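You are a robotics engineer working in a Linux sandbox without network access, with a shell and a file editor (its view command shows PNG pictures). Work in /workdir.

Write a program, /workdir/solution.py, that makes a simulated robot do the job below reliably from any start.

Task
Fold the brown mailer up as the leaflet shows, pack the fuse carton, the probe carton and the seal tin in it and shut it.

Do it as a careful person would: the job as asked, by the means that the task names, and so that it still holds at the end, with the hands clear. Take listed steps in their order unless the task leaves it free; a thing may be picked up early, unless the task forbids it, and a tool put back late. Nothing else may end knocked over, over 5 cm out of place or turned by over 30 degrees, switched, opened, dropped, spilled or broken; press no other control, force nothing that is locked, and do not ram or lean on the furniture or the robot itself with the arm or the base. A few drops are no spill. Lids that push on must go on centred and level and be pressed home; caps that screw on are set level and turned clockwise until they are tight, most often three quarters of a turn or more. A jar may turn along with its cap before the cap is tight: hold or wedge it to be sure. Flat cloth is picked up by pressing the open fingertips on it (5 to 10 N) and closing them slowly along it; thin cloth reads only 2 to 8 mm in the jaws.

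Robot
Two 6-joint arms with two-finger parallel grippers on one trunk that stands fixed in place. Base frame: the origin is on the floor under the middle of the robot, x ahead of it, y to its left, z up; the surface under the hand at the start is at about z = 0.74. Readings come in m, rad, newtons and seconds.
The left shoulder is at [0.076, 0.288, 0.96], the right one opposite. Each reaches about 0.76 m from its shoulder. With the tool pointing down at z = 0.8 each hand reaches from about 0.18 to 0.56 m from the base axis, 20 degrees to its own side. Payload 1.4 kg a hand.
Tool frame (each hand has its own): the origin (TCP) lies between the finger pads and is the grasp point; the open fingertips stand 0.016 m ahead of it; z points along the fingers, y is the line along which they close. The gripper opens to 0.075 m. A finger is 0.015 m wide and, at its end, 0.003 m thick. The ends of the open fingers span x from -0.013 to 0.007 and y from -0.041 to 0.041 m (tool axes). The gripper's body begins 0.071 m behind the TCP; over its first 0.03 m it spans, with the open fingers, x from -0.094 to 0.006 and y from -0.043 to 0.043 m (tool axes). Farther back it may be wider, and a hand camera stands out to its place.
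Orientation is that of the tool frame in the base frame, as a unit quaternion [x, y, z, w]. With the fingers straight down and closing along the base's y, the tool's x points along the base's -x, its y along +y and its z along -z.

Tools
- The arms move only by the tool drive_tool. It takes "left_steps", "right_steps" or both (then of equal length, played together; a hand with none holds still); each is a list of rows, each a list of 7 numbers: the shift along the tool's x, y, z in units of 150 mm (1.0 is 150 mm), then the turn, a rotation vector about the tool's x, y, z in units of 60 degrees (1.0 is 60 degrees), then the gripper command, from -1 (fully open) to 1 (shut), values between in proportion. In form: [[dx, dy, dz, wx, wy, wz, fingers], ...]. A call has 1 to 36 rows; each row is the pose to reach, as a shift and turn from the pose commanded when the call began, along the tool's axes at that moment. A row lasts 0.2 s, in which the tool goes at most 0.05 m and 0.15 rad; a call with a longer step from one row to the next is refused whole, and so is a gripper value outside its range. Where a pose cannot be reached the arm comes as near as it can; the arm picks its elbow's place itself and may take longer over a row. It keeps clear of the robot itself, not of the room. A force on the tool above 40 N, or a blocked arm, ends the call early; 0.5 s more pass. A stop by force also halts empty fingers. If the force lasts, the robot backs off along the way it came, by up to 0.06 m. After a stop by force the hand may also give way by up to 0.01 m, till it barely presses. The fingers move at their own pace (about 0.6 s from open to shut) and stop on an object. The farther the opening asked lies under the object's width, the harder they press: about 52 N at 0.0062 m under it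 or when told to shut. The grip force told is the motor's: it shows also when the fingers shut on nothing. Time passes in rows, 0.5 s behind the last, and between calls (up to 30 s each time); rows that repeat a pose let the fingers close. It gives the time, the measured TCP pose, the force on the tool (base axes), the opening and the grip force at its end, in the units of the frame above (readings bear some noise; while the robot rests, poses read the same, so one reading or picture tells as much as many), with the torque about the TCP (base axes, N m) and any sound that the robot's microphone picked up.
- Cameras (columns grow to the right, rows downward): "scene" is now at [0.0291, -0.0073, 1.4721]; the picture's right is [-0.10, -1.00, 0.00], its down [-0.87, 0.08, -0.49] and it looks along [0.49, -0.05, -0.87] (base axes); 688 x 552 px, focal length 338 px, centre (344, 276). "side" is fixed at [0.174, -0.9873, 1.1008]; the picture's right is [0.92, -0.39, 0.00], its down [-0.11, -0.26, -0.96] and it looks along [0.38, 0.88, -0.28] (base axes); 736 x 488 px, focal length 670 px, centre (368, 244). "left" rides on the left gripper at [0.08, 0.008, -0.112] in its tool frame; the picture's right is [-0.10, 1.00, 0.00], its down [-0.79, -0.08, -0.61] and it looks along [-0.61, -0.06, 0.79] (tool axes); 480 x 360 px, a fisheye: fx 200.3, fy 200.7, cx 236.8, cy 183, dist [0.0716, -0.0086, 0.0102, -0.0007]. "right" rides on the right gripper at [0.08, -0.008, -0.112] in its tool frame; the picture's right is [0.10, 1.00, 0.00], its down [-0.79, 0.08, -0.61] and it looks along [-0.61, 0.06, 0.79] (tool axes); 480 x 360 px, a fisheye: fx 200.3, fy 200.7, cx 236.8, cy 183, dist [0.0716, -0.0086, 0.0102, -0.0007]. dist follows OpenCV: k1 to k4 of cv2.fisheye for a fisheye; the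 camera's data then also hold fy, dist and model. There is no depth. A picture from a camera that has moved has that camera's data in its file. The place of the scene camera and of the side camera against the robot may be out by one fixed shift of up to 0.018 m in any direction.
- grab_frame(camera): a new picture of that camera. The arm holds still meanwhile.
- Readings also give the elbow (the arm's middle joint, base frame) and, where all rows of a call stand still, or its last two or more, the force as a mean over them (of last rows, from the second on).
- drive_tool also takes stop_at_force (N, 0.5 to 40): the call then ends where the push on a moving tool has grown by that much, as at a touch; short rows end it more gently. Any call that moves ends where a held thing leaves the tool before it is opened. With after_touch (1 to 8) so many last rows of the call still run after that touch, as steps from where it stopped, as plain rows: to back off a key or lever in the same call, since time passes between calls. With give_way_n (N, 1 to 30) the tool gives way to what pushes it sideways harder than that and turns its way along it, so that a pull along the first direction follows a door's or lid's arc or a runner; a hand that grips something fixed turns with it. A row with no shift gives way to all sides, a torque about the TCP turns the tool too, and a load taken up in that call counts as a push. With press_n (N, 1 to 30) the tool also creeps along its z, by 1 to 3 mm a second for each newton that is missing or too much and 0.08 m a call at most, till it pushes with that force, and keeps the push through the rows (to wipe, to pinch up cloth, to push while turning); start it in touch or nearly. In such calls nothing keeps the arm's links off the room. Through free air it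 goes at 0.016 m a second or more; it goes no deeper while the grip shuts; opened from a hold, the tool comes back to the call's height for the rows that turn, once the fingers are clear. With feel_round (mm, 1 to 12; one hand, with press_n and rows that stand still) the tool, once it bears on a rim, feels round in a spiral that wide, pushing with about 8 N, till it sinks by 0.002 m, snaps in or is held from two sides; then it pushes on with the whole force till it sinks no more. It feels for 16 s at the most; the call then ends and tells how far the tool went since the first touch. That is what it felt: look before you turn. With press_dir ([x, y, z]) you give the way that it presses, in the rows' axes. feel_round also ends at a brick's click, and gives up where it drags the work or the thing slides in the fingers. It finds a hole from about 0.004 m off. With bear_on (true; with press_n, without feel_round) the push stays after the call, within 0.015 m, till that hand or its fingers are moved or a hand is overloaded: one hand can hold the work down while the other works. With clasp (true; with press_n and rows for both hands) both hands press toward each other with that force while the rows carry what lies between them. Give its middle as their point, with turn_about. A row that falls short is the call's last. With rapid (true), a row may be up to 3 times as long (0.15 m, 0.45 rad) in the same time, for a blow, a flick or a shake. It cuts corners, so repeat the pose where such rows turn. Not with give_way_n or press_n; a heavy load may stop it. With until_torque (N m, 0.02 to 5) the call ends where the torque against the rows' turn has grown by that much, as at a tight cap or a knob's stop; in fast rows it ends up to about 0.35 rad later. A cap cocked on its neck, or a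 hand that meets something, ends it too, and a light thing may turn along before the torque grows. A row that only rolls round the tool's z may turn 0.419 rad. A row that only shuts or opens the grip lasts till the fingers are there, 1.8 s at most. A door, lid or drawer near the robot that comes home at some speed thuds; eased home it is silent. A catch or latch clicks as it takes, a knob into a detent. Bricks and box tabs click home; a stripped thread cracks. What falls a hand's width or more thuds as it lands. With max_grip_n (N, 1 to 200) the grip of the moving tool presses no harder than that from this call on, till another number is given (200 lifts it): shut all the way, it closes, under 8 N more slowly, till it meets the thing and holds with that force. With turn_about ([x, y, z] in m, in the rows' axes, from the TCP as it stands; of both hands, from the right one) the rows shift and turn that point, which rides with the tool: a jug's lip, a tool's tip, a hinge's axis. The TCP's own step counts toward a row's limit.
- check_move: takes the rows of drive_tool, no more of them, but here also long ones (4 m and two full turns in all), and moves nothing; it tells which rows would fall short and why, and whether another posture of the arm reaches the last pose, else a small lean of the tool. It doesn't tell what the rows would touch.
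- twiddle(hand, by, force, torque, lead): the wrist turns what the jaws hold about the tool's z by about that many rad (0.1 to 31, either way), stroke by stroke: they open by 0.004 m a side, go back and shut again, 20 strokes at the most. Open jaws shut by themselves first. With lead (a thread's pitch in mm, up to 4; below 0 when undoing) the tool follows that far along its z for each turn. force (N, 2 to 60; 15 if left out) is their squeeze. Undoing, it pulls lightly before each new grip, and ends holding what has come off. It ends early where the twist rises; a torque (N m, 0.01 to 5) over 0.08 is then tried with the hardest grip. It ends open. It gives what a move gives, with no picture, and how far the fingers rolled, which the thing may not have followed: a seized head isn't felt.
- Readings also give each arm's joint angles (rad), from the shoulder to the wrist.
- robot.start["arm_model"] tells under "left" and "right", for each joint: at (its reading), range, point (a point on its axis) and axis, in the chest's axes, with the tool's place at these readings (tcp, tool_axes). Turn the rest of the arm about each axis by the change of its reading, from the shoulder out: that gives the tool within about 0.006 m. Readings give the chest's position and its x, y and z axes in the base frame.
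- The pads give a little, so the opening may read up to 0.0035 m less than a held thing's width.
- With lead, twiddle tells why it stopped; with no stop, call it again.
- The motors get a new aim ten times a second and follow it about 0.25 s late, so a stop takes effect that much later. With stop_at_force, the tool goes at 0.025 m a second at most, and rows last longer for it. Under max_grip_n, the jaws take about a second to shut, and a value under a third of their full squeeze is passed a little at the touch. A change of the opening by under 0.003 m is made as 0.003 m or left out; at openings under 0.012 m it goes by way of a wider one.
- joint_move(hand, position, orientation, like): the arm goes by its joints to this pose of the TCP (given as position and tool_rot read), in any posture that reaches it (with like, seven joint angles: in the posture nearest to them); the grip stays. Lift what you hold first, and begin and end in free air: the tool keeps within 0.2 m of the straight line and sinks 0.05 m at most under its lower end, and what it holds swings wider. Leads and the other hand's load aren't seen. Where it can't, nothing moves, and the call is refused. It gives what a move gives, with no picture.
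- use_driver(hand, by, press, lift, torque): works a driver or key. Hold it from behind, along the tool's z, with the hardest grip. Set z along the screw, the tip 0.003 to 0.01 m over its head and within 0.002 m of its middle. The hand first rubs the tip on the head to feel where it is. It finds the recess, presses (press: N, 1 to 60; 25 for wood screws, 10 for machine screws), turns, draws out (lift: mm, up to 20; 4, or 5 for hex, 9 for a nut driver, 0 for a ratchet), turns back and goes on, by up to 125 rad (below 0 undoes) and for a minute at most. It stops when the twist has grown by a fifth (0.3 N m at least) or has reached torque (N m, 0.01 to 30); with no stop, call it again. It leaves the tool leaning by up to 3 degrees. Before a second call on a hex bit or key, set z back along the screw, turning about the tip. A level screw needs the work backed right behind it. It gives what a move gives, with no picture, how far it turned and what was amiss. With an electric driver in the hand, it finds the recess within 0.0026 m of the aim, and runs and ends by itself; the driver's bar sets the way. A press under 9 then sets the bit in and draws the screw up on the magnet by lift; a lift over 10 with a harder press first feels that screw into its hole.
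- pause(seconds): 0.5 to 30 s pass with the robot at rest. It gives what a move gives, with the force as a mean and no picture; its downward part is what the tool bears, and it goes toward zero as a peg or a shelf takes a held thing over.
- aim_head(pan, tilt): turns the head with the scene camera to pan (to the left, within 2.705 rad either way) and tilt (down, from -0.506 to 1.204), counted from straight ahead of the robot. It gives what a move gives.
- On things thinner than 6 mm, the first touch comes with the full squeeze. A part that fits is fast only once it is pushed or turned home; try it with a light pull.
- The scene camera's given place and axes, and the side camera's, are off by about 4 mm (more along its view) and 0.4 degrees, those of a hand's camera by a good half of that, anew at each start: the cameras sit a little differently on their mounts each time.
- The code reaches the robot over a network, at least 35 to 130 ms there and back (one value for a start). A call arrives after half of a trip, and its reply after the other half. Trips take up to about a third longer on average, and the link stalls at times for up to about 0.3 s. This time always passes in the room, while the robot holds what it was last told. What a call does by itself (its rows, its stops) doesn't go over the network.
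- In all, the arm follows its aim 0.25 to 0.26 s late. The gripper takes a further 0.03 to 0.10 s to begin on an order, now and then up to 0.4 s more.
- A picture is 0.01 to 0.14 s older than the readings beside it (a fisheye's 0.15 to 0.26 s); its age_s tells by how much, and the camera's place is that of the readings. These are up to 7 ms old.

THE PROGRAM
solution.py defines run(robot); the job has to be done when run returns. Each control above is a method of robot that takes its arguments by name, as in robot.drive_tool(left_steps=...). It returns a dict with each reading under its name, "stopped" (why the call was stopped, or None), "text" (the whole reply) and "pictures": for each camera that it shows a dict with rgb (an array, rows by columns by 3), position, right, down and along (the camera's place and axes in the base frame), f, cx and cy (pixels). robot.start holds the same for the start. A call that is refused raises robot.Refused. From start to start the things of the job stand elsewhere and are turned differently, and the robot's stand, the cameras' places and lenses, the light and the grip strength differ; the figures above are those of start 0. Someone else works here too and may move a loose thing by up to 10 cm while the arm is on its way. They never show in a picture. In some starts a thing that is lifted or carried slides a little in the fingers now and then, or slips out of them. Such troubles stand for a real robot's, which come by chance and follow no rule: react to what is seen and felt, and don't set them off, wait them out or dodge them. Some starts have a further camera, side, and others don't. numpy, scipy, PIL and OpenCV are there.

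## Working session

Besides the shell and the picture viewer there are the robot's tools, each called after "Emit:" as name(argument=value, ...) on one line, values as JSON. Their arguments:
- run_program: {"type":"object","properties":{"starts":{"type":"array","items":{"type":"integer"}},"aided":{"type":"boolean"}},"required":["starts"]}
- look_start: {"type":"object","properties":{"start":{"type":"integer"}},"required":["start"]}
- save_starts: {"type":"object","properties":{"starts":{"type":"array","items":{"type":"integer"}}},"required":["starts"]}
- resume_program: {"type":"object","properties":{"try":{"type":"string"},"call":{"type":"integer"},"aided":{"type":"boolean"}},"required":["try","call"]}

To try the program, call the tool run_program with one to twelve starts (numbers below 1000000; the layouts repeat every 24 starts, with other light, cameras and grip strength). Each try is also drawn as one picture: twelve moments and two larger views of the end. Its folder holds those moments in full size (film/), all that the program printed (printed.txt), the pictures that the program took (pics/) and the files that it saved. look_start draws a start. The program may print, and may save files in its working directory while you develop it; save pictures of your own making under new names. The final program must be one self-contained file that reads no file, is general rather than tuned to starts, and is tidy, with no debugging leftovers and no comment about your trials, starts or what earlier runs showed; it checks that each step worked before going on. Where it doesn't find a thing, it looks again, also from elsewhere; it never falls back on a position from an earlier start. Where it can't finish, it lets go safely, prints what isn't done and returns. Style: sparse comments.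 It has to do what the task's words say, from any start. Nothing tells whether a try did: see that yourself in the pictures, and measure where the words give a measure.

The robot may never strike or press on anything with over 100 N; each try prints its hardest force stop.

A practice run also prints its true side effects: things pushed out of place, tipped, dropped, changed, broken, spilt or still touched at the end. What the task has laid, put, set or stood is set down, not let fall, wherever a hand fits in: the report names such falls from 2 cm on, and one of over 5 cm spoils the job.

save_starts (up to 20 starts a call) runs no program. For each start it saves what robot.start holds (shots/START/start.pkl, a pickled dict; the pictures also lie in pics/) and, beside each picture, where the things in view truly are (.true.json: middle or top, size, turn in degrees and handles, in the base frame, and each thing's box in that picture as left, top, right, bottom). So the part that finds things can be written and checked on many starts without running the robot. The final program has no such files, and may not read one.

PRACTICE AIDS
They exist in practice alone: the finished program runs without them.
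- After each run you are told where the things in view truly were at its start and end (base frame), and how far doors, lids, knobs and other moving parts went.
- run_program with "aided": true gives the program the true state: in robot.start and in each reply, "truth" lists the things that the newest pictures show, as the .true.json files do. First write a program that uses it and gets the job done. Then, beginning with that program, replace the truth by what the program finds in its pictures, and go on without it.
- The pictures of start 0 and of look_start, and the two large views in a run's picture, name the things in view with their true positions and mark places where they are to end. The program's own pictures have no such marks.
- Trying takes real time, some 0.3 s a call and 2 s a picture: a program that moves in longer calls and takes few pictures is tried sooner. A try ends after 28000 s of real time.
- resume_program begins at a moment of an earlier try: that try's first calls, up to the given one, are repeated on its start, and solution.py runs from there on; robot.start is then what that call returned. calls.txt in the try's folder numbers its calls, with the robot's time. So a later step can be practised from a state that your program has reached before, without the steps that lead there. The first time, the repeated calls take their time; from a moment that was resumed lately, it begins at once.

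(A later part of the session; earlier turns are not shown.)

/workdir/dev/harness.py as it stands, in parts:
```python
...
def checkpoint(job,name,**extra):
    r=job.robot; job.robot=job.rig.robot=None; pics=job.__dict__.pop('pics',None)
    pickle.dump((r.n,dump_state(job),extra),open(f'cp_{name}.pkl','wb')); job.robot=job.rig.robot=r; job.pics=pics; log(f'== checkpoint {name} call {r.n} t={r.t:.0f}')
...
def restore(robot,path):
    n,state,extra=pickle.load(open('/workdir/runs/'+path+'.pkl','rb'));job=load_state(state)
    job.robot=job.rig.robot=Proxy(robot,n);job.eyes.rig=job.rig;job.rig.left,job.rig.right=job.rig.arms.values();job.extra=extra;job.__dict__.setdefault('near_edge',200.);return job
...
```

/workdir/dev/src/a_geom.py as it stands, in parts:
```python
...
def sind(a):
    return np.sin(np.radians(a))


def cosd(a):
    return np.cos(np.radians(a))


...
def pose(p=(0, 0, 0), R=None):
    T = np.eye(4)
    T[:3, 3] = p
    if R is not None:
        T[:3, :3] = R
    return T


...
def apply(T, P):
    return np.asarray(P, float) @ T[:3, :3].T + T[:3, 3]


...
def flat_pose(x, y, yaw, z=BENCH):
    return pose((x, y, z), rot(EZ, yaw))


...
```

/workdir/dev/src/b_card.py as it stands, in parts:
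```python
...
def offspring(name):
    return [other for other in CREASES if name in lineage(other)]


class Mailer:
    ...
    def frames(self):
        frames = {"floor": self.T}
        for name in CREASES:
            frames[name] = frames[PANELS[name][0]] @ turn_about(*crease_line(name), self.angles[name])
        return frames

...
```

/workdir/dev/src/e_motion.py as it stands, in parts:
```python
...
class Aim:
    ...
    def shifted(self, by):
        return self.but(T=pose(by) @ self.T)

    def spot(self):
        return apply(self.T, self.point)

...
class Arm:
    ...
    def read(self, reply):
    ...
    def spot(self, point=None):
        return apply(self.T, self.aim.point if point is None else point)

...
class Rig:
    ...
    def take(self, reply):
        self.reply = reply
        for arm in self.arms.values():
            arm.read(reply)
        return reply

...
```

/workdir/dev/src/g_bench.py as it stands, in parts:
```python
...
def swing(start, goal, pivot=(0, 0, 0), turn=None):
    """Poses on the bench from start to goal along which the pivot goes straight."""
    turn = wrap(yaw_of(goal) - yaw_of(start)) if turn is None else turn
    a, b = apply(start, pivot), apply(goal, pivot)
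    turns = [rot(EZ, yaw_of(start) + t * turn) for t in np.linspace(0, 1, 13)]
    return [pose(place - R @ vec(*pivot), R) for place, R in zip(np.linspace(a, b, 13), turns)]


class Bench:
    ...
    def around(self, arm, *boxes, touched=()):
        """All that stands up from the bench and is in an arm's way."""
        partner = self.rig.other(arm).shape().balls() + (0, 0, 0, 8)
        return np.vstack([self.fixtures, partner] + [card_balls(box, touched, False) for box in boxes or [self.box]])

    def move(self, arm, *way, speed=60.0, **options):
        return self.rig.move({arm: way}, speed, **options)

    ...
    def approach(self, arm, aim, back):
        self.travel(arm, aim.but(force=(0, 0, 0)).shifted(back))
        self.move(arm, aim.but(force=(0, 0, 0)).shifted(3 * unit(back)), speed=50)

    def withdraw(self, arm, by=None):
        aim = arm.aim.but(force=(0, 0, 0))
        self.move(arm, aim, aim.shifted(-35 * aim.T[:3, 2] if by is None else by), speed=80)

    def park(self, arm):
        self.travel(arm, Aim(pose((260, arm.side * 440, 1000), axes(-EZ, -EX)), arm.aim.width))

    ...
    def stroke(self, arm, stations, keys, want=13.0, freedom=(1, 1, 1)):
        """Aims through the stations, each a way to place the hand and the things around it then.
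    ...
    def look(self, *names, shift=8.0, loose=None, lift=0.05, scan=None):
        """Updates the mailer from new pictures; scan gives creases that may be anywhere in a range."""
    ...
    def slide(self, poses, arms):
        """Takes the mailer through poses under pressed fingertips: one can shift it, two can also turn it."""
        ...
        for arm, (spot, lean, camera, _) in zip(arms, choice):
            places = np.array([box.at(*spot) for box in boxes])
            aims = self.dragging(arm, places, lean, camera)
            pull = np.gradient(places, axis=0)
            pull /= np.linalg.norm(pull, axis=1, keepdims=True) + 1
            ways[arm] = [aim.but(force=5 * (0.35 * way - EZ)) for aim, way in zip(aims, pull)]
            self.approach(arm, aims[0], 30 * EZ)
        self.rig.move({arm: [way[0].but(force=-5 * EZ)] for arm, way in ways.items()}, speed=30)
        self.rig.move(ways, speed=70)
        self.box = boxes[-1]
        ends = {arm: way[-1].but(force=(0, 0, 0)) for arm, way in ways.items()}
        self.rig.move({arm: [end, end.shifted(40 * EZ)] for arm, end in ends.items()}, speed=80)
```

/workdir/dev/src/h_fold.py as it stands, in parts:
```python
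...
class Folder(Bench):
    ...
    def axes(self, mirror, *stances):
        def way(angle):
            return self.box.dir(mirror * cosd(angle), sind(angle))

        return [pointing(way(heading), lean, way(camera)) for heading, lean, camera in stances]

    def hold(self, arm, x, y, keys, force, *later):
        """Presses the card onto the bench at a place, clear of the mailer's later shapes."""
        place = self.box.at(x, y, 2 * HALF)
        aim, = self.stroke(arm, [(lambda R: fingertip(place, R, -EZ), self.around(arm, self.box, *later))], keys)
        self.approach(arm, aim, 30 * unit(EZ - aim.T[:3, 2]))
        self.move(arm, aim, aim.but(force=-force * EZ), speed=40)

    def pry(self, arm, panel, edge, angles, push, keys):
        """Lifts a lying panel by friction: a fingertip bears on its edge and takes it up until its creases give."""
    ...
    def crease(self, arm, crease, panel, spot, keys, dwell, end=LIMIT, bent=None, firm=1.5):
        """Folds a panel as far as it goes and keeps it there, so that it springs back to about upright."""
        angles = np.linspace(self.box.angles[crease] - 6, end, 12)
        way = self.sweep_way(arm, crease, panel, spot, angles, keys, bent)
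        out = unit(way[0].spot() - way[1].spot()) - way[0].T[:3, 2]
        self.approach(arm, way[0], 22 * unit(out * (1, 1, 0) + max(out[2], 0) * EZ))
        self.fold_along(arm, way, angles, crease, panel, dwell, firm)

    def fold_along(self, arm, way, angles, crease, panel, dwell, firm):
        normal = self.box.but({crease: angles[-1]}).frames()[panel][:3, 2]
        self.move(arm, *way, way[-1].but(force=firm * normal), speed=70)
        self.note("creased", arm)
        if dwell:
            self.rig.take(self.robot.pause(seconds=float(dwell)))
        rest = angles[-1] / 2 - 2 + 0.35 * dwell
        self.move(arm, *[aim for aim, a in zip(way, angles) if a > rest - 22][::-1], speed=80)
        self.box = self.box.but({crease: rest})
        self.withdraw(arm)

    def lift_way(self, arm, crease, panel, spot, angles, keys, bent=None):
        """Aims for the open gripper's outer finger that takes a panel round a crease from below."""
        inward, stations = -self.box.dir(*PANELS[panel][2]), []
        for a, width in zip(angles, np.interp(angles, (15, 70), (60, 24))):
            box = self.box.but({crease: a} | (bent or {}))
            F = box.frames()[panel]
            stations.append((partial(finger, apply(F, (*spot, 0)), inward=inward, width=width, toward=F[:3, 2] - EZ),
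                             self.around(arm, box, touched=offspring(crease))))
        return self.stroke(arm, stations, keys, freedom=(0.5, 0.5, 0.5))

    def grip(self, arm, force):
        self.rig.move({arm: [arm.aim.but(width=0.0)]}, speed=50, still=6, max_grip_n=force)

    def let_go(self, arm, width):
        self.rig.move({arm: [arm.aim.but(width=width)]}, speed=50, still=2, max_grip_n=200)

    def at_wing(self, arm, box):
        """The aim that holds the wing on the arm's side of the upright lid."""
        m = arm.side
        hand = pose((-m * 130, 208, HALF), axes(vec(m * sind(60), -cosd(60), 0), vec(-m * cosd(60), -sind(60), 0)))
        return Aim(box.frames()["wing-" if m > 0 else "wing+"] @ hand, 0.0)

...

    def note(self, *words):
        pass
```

```bash
cd /workdir
python3 - <<'EOF'
p='/workdir/dev/src/h_fold.py';s=open(p).read()
a=s.index('    def at_wing(');b=s.index('    def note(')
s=s[:a]+'''    def lead_by_tuck(self, arm, goal):
        """Takes the upright tuck flap in the jaws and slides the mailer to a pose by it."""
        m = arm.side
        hand = pose((-m * 62, 292, HALF), axes(vec(m * sind(57), -cosd(57), 0), vec(-m * cosd(57), -sind(57), 0)))
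        boxes = [self.box.but(T=T) for T in swing(self.box.T, goal)]
        way = [Aim(box.frames()["tuck"] @ hand, 0.0) for box in boxes]
        self.approach(arm, way[0].but(width=50.0), -55 * way[0].T[:3, 2])
        self.grip(arm, 20)
        self.move(arm, *way[1:], speed=90)
        self.box = boxes[-1]
        self.let_go(arm, 50.0)
        self.withdraw(arm, -55 * arm.aim.T[:3, 2])

'''+s[b:]
a=s.index('    def lift_way(');b=s.index('    def grip(')
s=s[:a]+'''    def get_under(self, arm, crease, panel, spot, angles, keys, bent=None):
        """Slips the open gripper's outer finger under a raised edge; gives the aims that take it round a crease."""
        inward, stations = -self.box.dir(*PANELS[panel][2]), []
        for a in angles:
            box = self.box.but({crease: a} | (bent or {}) if stations else {})
            F = box.frames()[panel]
            place = apply(F, (*spot, 0 if stations else -10))
            place[2] = max(place[2], BENCH + 4)
            stations.append((partial(finger, place, inward=inward, width=36, toward=F[:3, 2] - EZ),
                             self.around(arm, box, touched=offspring(crease))))
        way = self.stroke(arm, stations, keys, freedom=(0.5, 0.5, 0.5))
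        outside = way[0].shifted(-26 * inward + 2 * EZ)
        self.approach(arm, outside, 25 * EZ - 10 * inward)
        self.move(arm, outside, way[0], speed=30)
        self.note("under", arm)
        return way

'''+s[b:]
s=s.replace('''keys, force, *later):
        """Presses the card onto the bench at a place, clear of the mailer's later shapes."""''','''keys, force, *shapes):
        """Presses the card onto the bench at a place, clear of the shapes that the mailer is to take."""''').replace("self.around(arm, self.box, *later)","self.around(arm, *shapes)")
s=s.replace("        rest = angles[-1] / 2 - 2 + 0.35 * dwell\n","        rest = 0.6 * angles[-1] - 14 + 1.5 * np.sqrt(dwell)\n")
open(p,'w').write(s)
p='/workdir/dev/src/g_bench.py';s=open(p).read()
a=s.index('        self.rig.move(ways, speed=70)')
s=s[:a]+'''        self.rig.move(ways, speed=70)
        for arm in arms:
            self.note("slid", arm)
        self.rig.move({arm: [arm.aim.shifted((arm.aim.spot() - arm.spot()) * (1, 1, 0))] for arm in arms}, speed=40)
        for arm in arms:
            self.note("slid on", arm)
        self.box = boxes[-1]
        ends = {arm: arm.aim.shifted((arm.spot() - arm.aim.spot()) * (1, 1, 0)).but(force=(0, 0, 0)) for arm in arms}
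        self.rig.move({arm: [end, end.shifted(40 * EZ)] for arm, end in ends.items()}, speed=80)
'''
open(p,'w').write(s)
EOF
cat > solution.py <<'EOF'
exec(open('/workdir/dev/harness.py').read())
def run(robot):
    job=restore(robot,'016_start23/cp_cal'); rig=job.rig; L,R=rig.left,rig.right
    job.slide(swing(job.box.T,flat_pose(385,-45,0)),[R]); job.park(R); job.look(shift=15)
    job.hold(L,25,-15,job.axes(1,(-80,50,180)),16)
    job.pry(R,'front',(25,-129.3),dict(front=54),10,job.axes(1,(90,5,180),(90,-10,180)))
    job.withdraw(R,job.box.dir(0,-40,10)); job.withdraw(L); job.park(L); job.look('scene','right',scan=dict(front=(0,40))); assert job.box.angles['front']>10
    job.hold(R,0,195,job.axes(1,(110,55,200)),14)
    job.pry(L,'tuck',(0,TUCK_END),dict(tuck=46),10,job.axes(1,(-90,5,180),(-90,-10,180)))
    job.withdraw(L,job.box.dir(0,40,10)); job.withdraw(R); job.hold(R,0,20,job.axes(1,(80,50,180)),14)
    job.look('scene','left',scan=dict(tuck=(0,30))); checkpoint(job,'pried'); assert job.box.angles['tuck']>7
    angles=np.linspace(0,85,12)
    way=job.get_under(L,'back','tuck',(0,TUCK_END-18),angles,job.axes(1,(-90,50,180),(-90,50,180)),dict(lid=7))
    job.fold_along(L,way,angles,'back','tuck',0,0)
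    job.look('scene','left',scan=dict(back=(0,60)),loose=dict(lid=4,tuck=4)); assert job.box.angles['back']>20
    job.withdraw(R); job.hold(R,0,-48,job.axes(1,(73,65,173)),16,job.box.but(dict(back=140,front=0)))
    job.crease(L,'back','lid',(0,200),job.axes(1,(-87,73,-170),(-90,45,180),(-49,26,-173)),30,firm=1,bent=dict(lid=job.box.angles['lid']+5))
    job.withdraw(R,job.box.dir(0,-25,25)); job.park(R); job.look('scene','left',scan=dict(back=(40,100)),loose=dict(front=5,lid=4,tuck=4)); checkpoint(job,'back')
    job.lead_by_tuck(L,flat_pose(425,0,-90)); job.park(L); job.look(shift=20,loose=dict(back=4,lid=3,front=3)); checkpoint(job,'turned')
    job.hold(L,-50,20,job.axes(1,(8,39,172)),16,job.box.but(dict(front=140)))
    job.look(loose=dict(front=3))
    angles=np.linspace(job.box.angles['front'],140,12)
    way=job.get_under(R,'front','front',(32,-116),angles,job.axes(1,(114,45,0),(137,34,0),(153,36,0)))
    job.fold_along(R,way,angles,'front','front',30,2)
    job.look('scene','right',scan=dict(front=(0,100)))
    checkpoint(job,'front'); assert job.box.angles['front']>60
    for arm,m,tag in ((R,1,'+'),(L,-1,'-')):
        other=rig.other(arm)
        if m<0: job.withdraw(arm); job.park(arm); job.hold(other,62,10,job.axes(m,(10,35,172)),12)
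        for name,y,keys in (('front_ear',-82,((170,60,-56),(158,57,-76),(169,40,-90))),('back_ear',82,((167,59,-87),(131,38,-102),(108,29,-113)))):
            job.crease(arm,name+tag,name+tag,(m*140,y),job.axes(m,*keys),3,firm=1)
            job.look('scene',arm.name,scan={name+tag:(0,100)},loose=dict(front=4,back=4))
    job.withdraw(R); job.park(L); job.park(R); job.look(loose=dict(front=4,back=4)); checkpoint(job,'ears')
EOF
cd dev; DOG=200 timeout 220 python3 mock.py 23 >/tmp/o; tail -3 /tmp/o; cut -c1-200 /tmp/mock/out.txt| grep -v ' at \[\| box \[\| fit '
```

```text
[173] fit  m=1.00 n=213 [424.3  -1.2 740. ] -90.3 | true [431, 51, 741] 2.0 front=65~2(0) back=78~0(-0)
== checkpoint ears call 173 t=316
 cpu 16.82585120201111
== checkpoint pried call 80 t=70
   stroke left room 13 bend 10 [(-90, 50, 180), (-90, 50, 180)]
   stroke right room 12 bend 12 [(73, 65, 173)]
== checkpoint back call 105 t=151
== checkpoint turned call 113 t=172
   stroke left room 7 bend 1 [(8, 39, 172)]
   stroke right room 12 bend 11 [(114, 45, 0), (137, 34, 0), (153, 36, 0)]
== checkpoint front call 128 t=225
   stroke right room 11 bend 9 [(170, 60, -56), (158, 57, -76), (169, 40, -90)]
   stroke right room 13 bend 33 [(170, 35, 8)]
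   stroke left room 11 bend 8 [(10, 60, -124), (22, 57, -104), (11, 40, -90)]
   stroke left room 5 bend 41 [(13, 59, -93), (49, 38, -78), (72, 29, -67)]
== checkpoint ears call 173 t=316
```

```bash
cd /workdir; cat solution.py; wc -l dev/src/*.py dev/*.py
```

```text
exec(open('/workdir/dev/harness.py').read())
def run(robot):
    job=restore(robot,'016_start23/cp_cal'); rig=job.rig; L,R=rig.left,rig.right
    job.slide(swing(job.box.T,flat_pose(385,-45,0)),[R]); job.park(R); job.look(shift=15)
    job.hold(L,25,-15,job.axes(1,(-80,50,180)),16)
    job.pry(R,'front',(25,-129.3),dict(front=54),10,job.axes(1,(90,5,180),(90,-10,180)))
    job.withdraw(R,job.box.dir(0,-40,10)); job.withdraw(L); job.park(L); job.look('scene','right',scan=dict(front=(0,40))); assert job.box.angles['front']>10
    job.hold(R,0,195,job.axes(1,(110,55,200)),14)
    job.pry(L,'tuck',(0,TUCK_END),dict(tuck=46),10,job.axes(1,(-90,5,180),(-90,-10,180)))
    job.withdraw(L,job.box.dir(0,40,10)); job.withdraw(R); job.hold(R,0,20,job.axes(1,(80,50,180)),14)
    job.look('scene','left',scan=dict(tuck=(0,30))); checkpoint(job,'pried'); assert job.box.angles['tuck']>7
    angles=np.linspace(0,85,12)
    way=job.get_under(L,'back','tuck',(0,TUCK_END-18),angles,job.axes(1,(-90,50,180),(-90,50,180)),dict(lid=7))
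    job.fold_along(L,way,angles,'back','tuck',0,0)
    job.look('scene','left',scan=dict(back=(0,60)),loose=dict(lid=4,tuck=4)); assert job.box.angles['back']>20
    job.withdraw(R); job.hold(R,0,-48,job.axes(1,(73,65,173)),16,job.box.but(dict(back=140,front=0)))
    job.crease(L,'back','lid',(0,200),job.axes(1,(-87,73,-170),(-90,45,180),(-49,26,-173)),30,firm=1,bent=dict(lid=job.box.angles['lid']+5))
    job.withdraw(R,job.box.dir(0,-25,25)); job.park(R); job.look('scene','left',scan=dict(back=(40,100)),loose=dict(front=5,lid=4,tuck=4)); checkpoint(job,'back')
    job.lead_by_tuck(L,flat_pose(425,0,-90)); job.park(L); job.look(shift=20,loose=dict(back=4,lid=3,front=3)); checkpoint(job,'turned')
    job.hold(L,-50,20,job.axes(1,(8,39,172)),16,job.box.but(dict(front=140)))
    job.look(loose=dict(front=3))
    angles=np.linspace(job.box.angles['front'],140,12)
    way=job.get_under(R,'front','front',(32,-116),angles,job.axes(1,(114,45,0),(137,34,0),(153,36,0)))
    job.fold_along(R,way,angles,'front','front',30,2)
    job.look('scene','right',scan=dict(front=(0,100)))
    checkpoint(job,'front'); assert job.box.angles['front']>60
    for arm,m,tag in ((R,1,'+'),(L,-1,'-')):
        other=rig.other(arm)
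        if m<0: job.withdraw(arm); job.park(arm); job.hold(other,62,10,job.axes(m,(10,35,172)),12)
        for name,y,keys in (('front_ear',-82,((170,60,-56),(158,57,-76),(169,40,-90))),('back_ear',82,((167,59,-87),(131,38,-102),(108,29,-113)))):
            job.crease(arm,name+tag,name+tag,(m*140,y),job.axes(m,*keys),3,firm=1)
            job.look('scene',arm.name,scan={name+tag:(0,100)},loose=dict(front=4,back=4))
    job.withdraw(R); job.park(L); job.park(R); job.look(loose=dict(front=4,back=4)); checkpoint(job,'ears')
  176 dev/src/a_geom.py
  105 dev/src/b_card.py
  126 dev/src/c_body.py
  194 dev/src/d_vision.py
  275 dev/src/e_motion.py
   61 dev/src/f_eyes.py
  217 dev/src/g_bench.py
  128 dev/src/h_fold.py
   42 dev/env.py
   33 dev/geo.py
   86 dev/harness.py
   16 dev/kin.py
  110 dev/lib0.py
   43 dev/mock.py
   15 dev/mont.py
    9 dev/o_front.py
   71 dev/opt.py
   29 dev/stiff.py
   23 dev/t_cal.py
   28 dev/t_cal2.py
   26 dev/t_cal3.py
   28 dev/t_fit.py
   14 dev/t_lag.py
   16 dev/t_learn.py
   13 dev/t_outline.py
   16 dev/table.py
 1900 total
```

Emit:
resume_program(try="016_start23", call=40, aided=true)

```text
start 23: the program crashed; ended at 129 s after 26 calls; force stops 0; side effects: none; picture: runs/022_start23/film.png
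truly, at the start (base frame, m): brown mailer middle [0.431, 0.051, 0.741], turned 2.0 degrees; fuse carton middle [0.232, 0.382, 0.748], turned 14.0 degrees; brown mailer inside top [0.431, 0.055, 0.743], turned 2.0 degrees; probe carton middle [0.26, 0.316, 0.75], turned -177.0 degrees; seal tin middle [0.248, -0.416, 0.748], turned -86.0 degrees; brown mailer left front ear middle [0.311, -0.047, 0.741], turned to -0.0 degrees (shut 90.0, open 0.0); brown mailer left lid wing middle [0.313, 0.237, 0.741], turned to 0.0 degrees (shut 90.0, open 0.0); brown mailer left back ear middle [0.305, 0.141, 0.741], turned to 0.0 degrees (shut 90.0, open 0.0); brown mailer left wall top middle [0.261, 0.046, 0.741], turned to 0.0 degrees (shut 90.0, open 0.0); brown mailer left inner wall middle [0.224, 0.045, 0.741], turned to 0.0 degrees (shut 90.0, open 0.0); brown mailer left outer wall middle [0.298, 0.047, 0.741], turned to 0.0 degrees (shut 90.0, open 0.0); brown mailer lid middle [0.425, 0.24, 0.741], turned to -0.0 degrees (shut 90.0, open 0.0); brown mailer front wall middle [0.433, -0.045, 0.741], turned to 0.0 degrees (shut 90.0, open 0.0); brown mailer back wall middle [0.428, 0.146, 0.741], turned to -0.0 degrees (shut 90.0, open 0.0); brown mailer tuck flap middle [0.423, 0.33, 0.741], turned to -0.0 degrees (shut 90.0, open 0.0); brown mailer right lid wing middle [0.538, 0.244, 0.741], turned to 0.0 degrees (shut 90.0, open 0.0)
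truly, at the end (base frame, m): brown mailer middle [0.388, -0.023, 0.741], turned 1.0 degrees; fuse carton middle [0.232, 0.382, 0.748], turned 14.0 degrees; brown mailer inside top [0.388, -0.019, 0.743], turned 1.0 degrees; probe carton middle [0.26, 0.316, 0.75], turned -177.0 degrees; seal tin middle [0.248, -0.416, 0.748], turned -86.0 degrees; brown mailer front wall middle [0.389, -0.117, 0.751], turned to 16.0 degrees (shut 90.0, open 0.0); brown mailer right front ear middle [0.511, -0.115, 0.751], turned to 0.0 degrees (shut 90.0, open 0.0); brown mailer left front ear middle [0.266, -0.117, 0.751], turned to 0.0 degrees (shut 90.0, open 0.0); brown mailer right outer wall middle [0.52, -0.022, 0.742], turned to 0.0 degrees (shut 90.0, open 0.0); brown mailer right wall top middle [0.557, -0.021, 0.742], turned to -0.0 degrees (shut 90.0, open 0.0); brown mailer left outer wall middle [0.255, -0.025, 0.741], turned to -0.0 degrees (shut 90.0, open 0.0); brown mailer back wall middle [0.387, 0.073, 0.741], turned to -0.0 degrees (shut 90.0, open 0.0); brown mailer right inner wall middle [0.594, -0.021, 0.742], turned to -0.0 degrees (shut 90.0, open 0.0); brown mailer left wall top middle [0.218, -0.025, 0.741], turned to -0.0 degrees (shut 90.0, open 0.0); brown mailer right back ear middle [0.509, 0.072, 0.742], turned to 0.0 degrees (shut 90.0, open 0.0); leaflet middle [0.652, -0.291, 0.873], turned -109.0 degrees
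truly, parts that move: brown mailer left front ear turns from 90 (shut) to 0 (open) degrees: -0 at the start, -0 to -0 on the way, 0 at the end; brown mailer left lid wing turns from 90 (shut) to 0 (open) degrees: 0 at the start, 0 to 0 on the way, 0 at the end; brown mailer left back ear turns from 90 (shut) to 0 (open) degrees: 0 at the start, 0 to 0 on the way, 0 at the end; brown mailer left wall top turns from 90 (shut) to 0 (open) degrees: 0 at the start, 0 to 0 on the way, -0 at the end; brown mailer left inner wall turns from 90 (shut) to 0 (open) degrees: 0 at the start, 0 to 0 on the way, 0 at the end; brown mailer left outer wall turns from 90 (shut) to 0 (open) degrees: 0 at the start, 0 to 0 on the way, -0 at the end; brown mailer lid turns from 90 (shut) to 0 (open) degrees: -0 at the start, -0 to -0 on the way, 0 at the end; brown mailer front wall turns from 90 (shut) to 0 (open) degrees: 0 at the start, 0 to 41.6 on the way, 16 at the end
Traceback (most recent call last):
  File "solution.py", line 7, in run
    job.withdraw(R,job.box.dir(0,-40,10)); job.withdraw(L); job.park(L); job.look('scene','right',scan=dict(front=(0,40))); assert job.box.angles['front']>10
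                                                                                                                                   ^^^^^^^^^^^^^^^^^^^^^^^^^^
AssertionError
```

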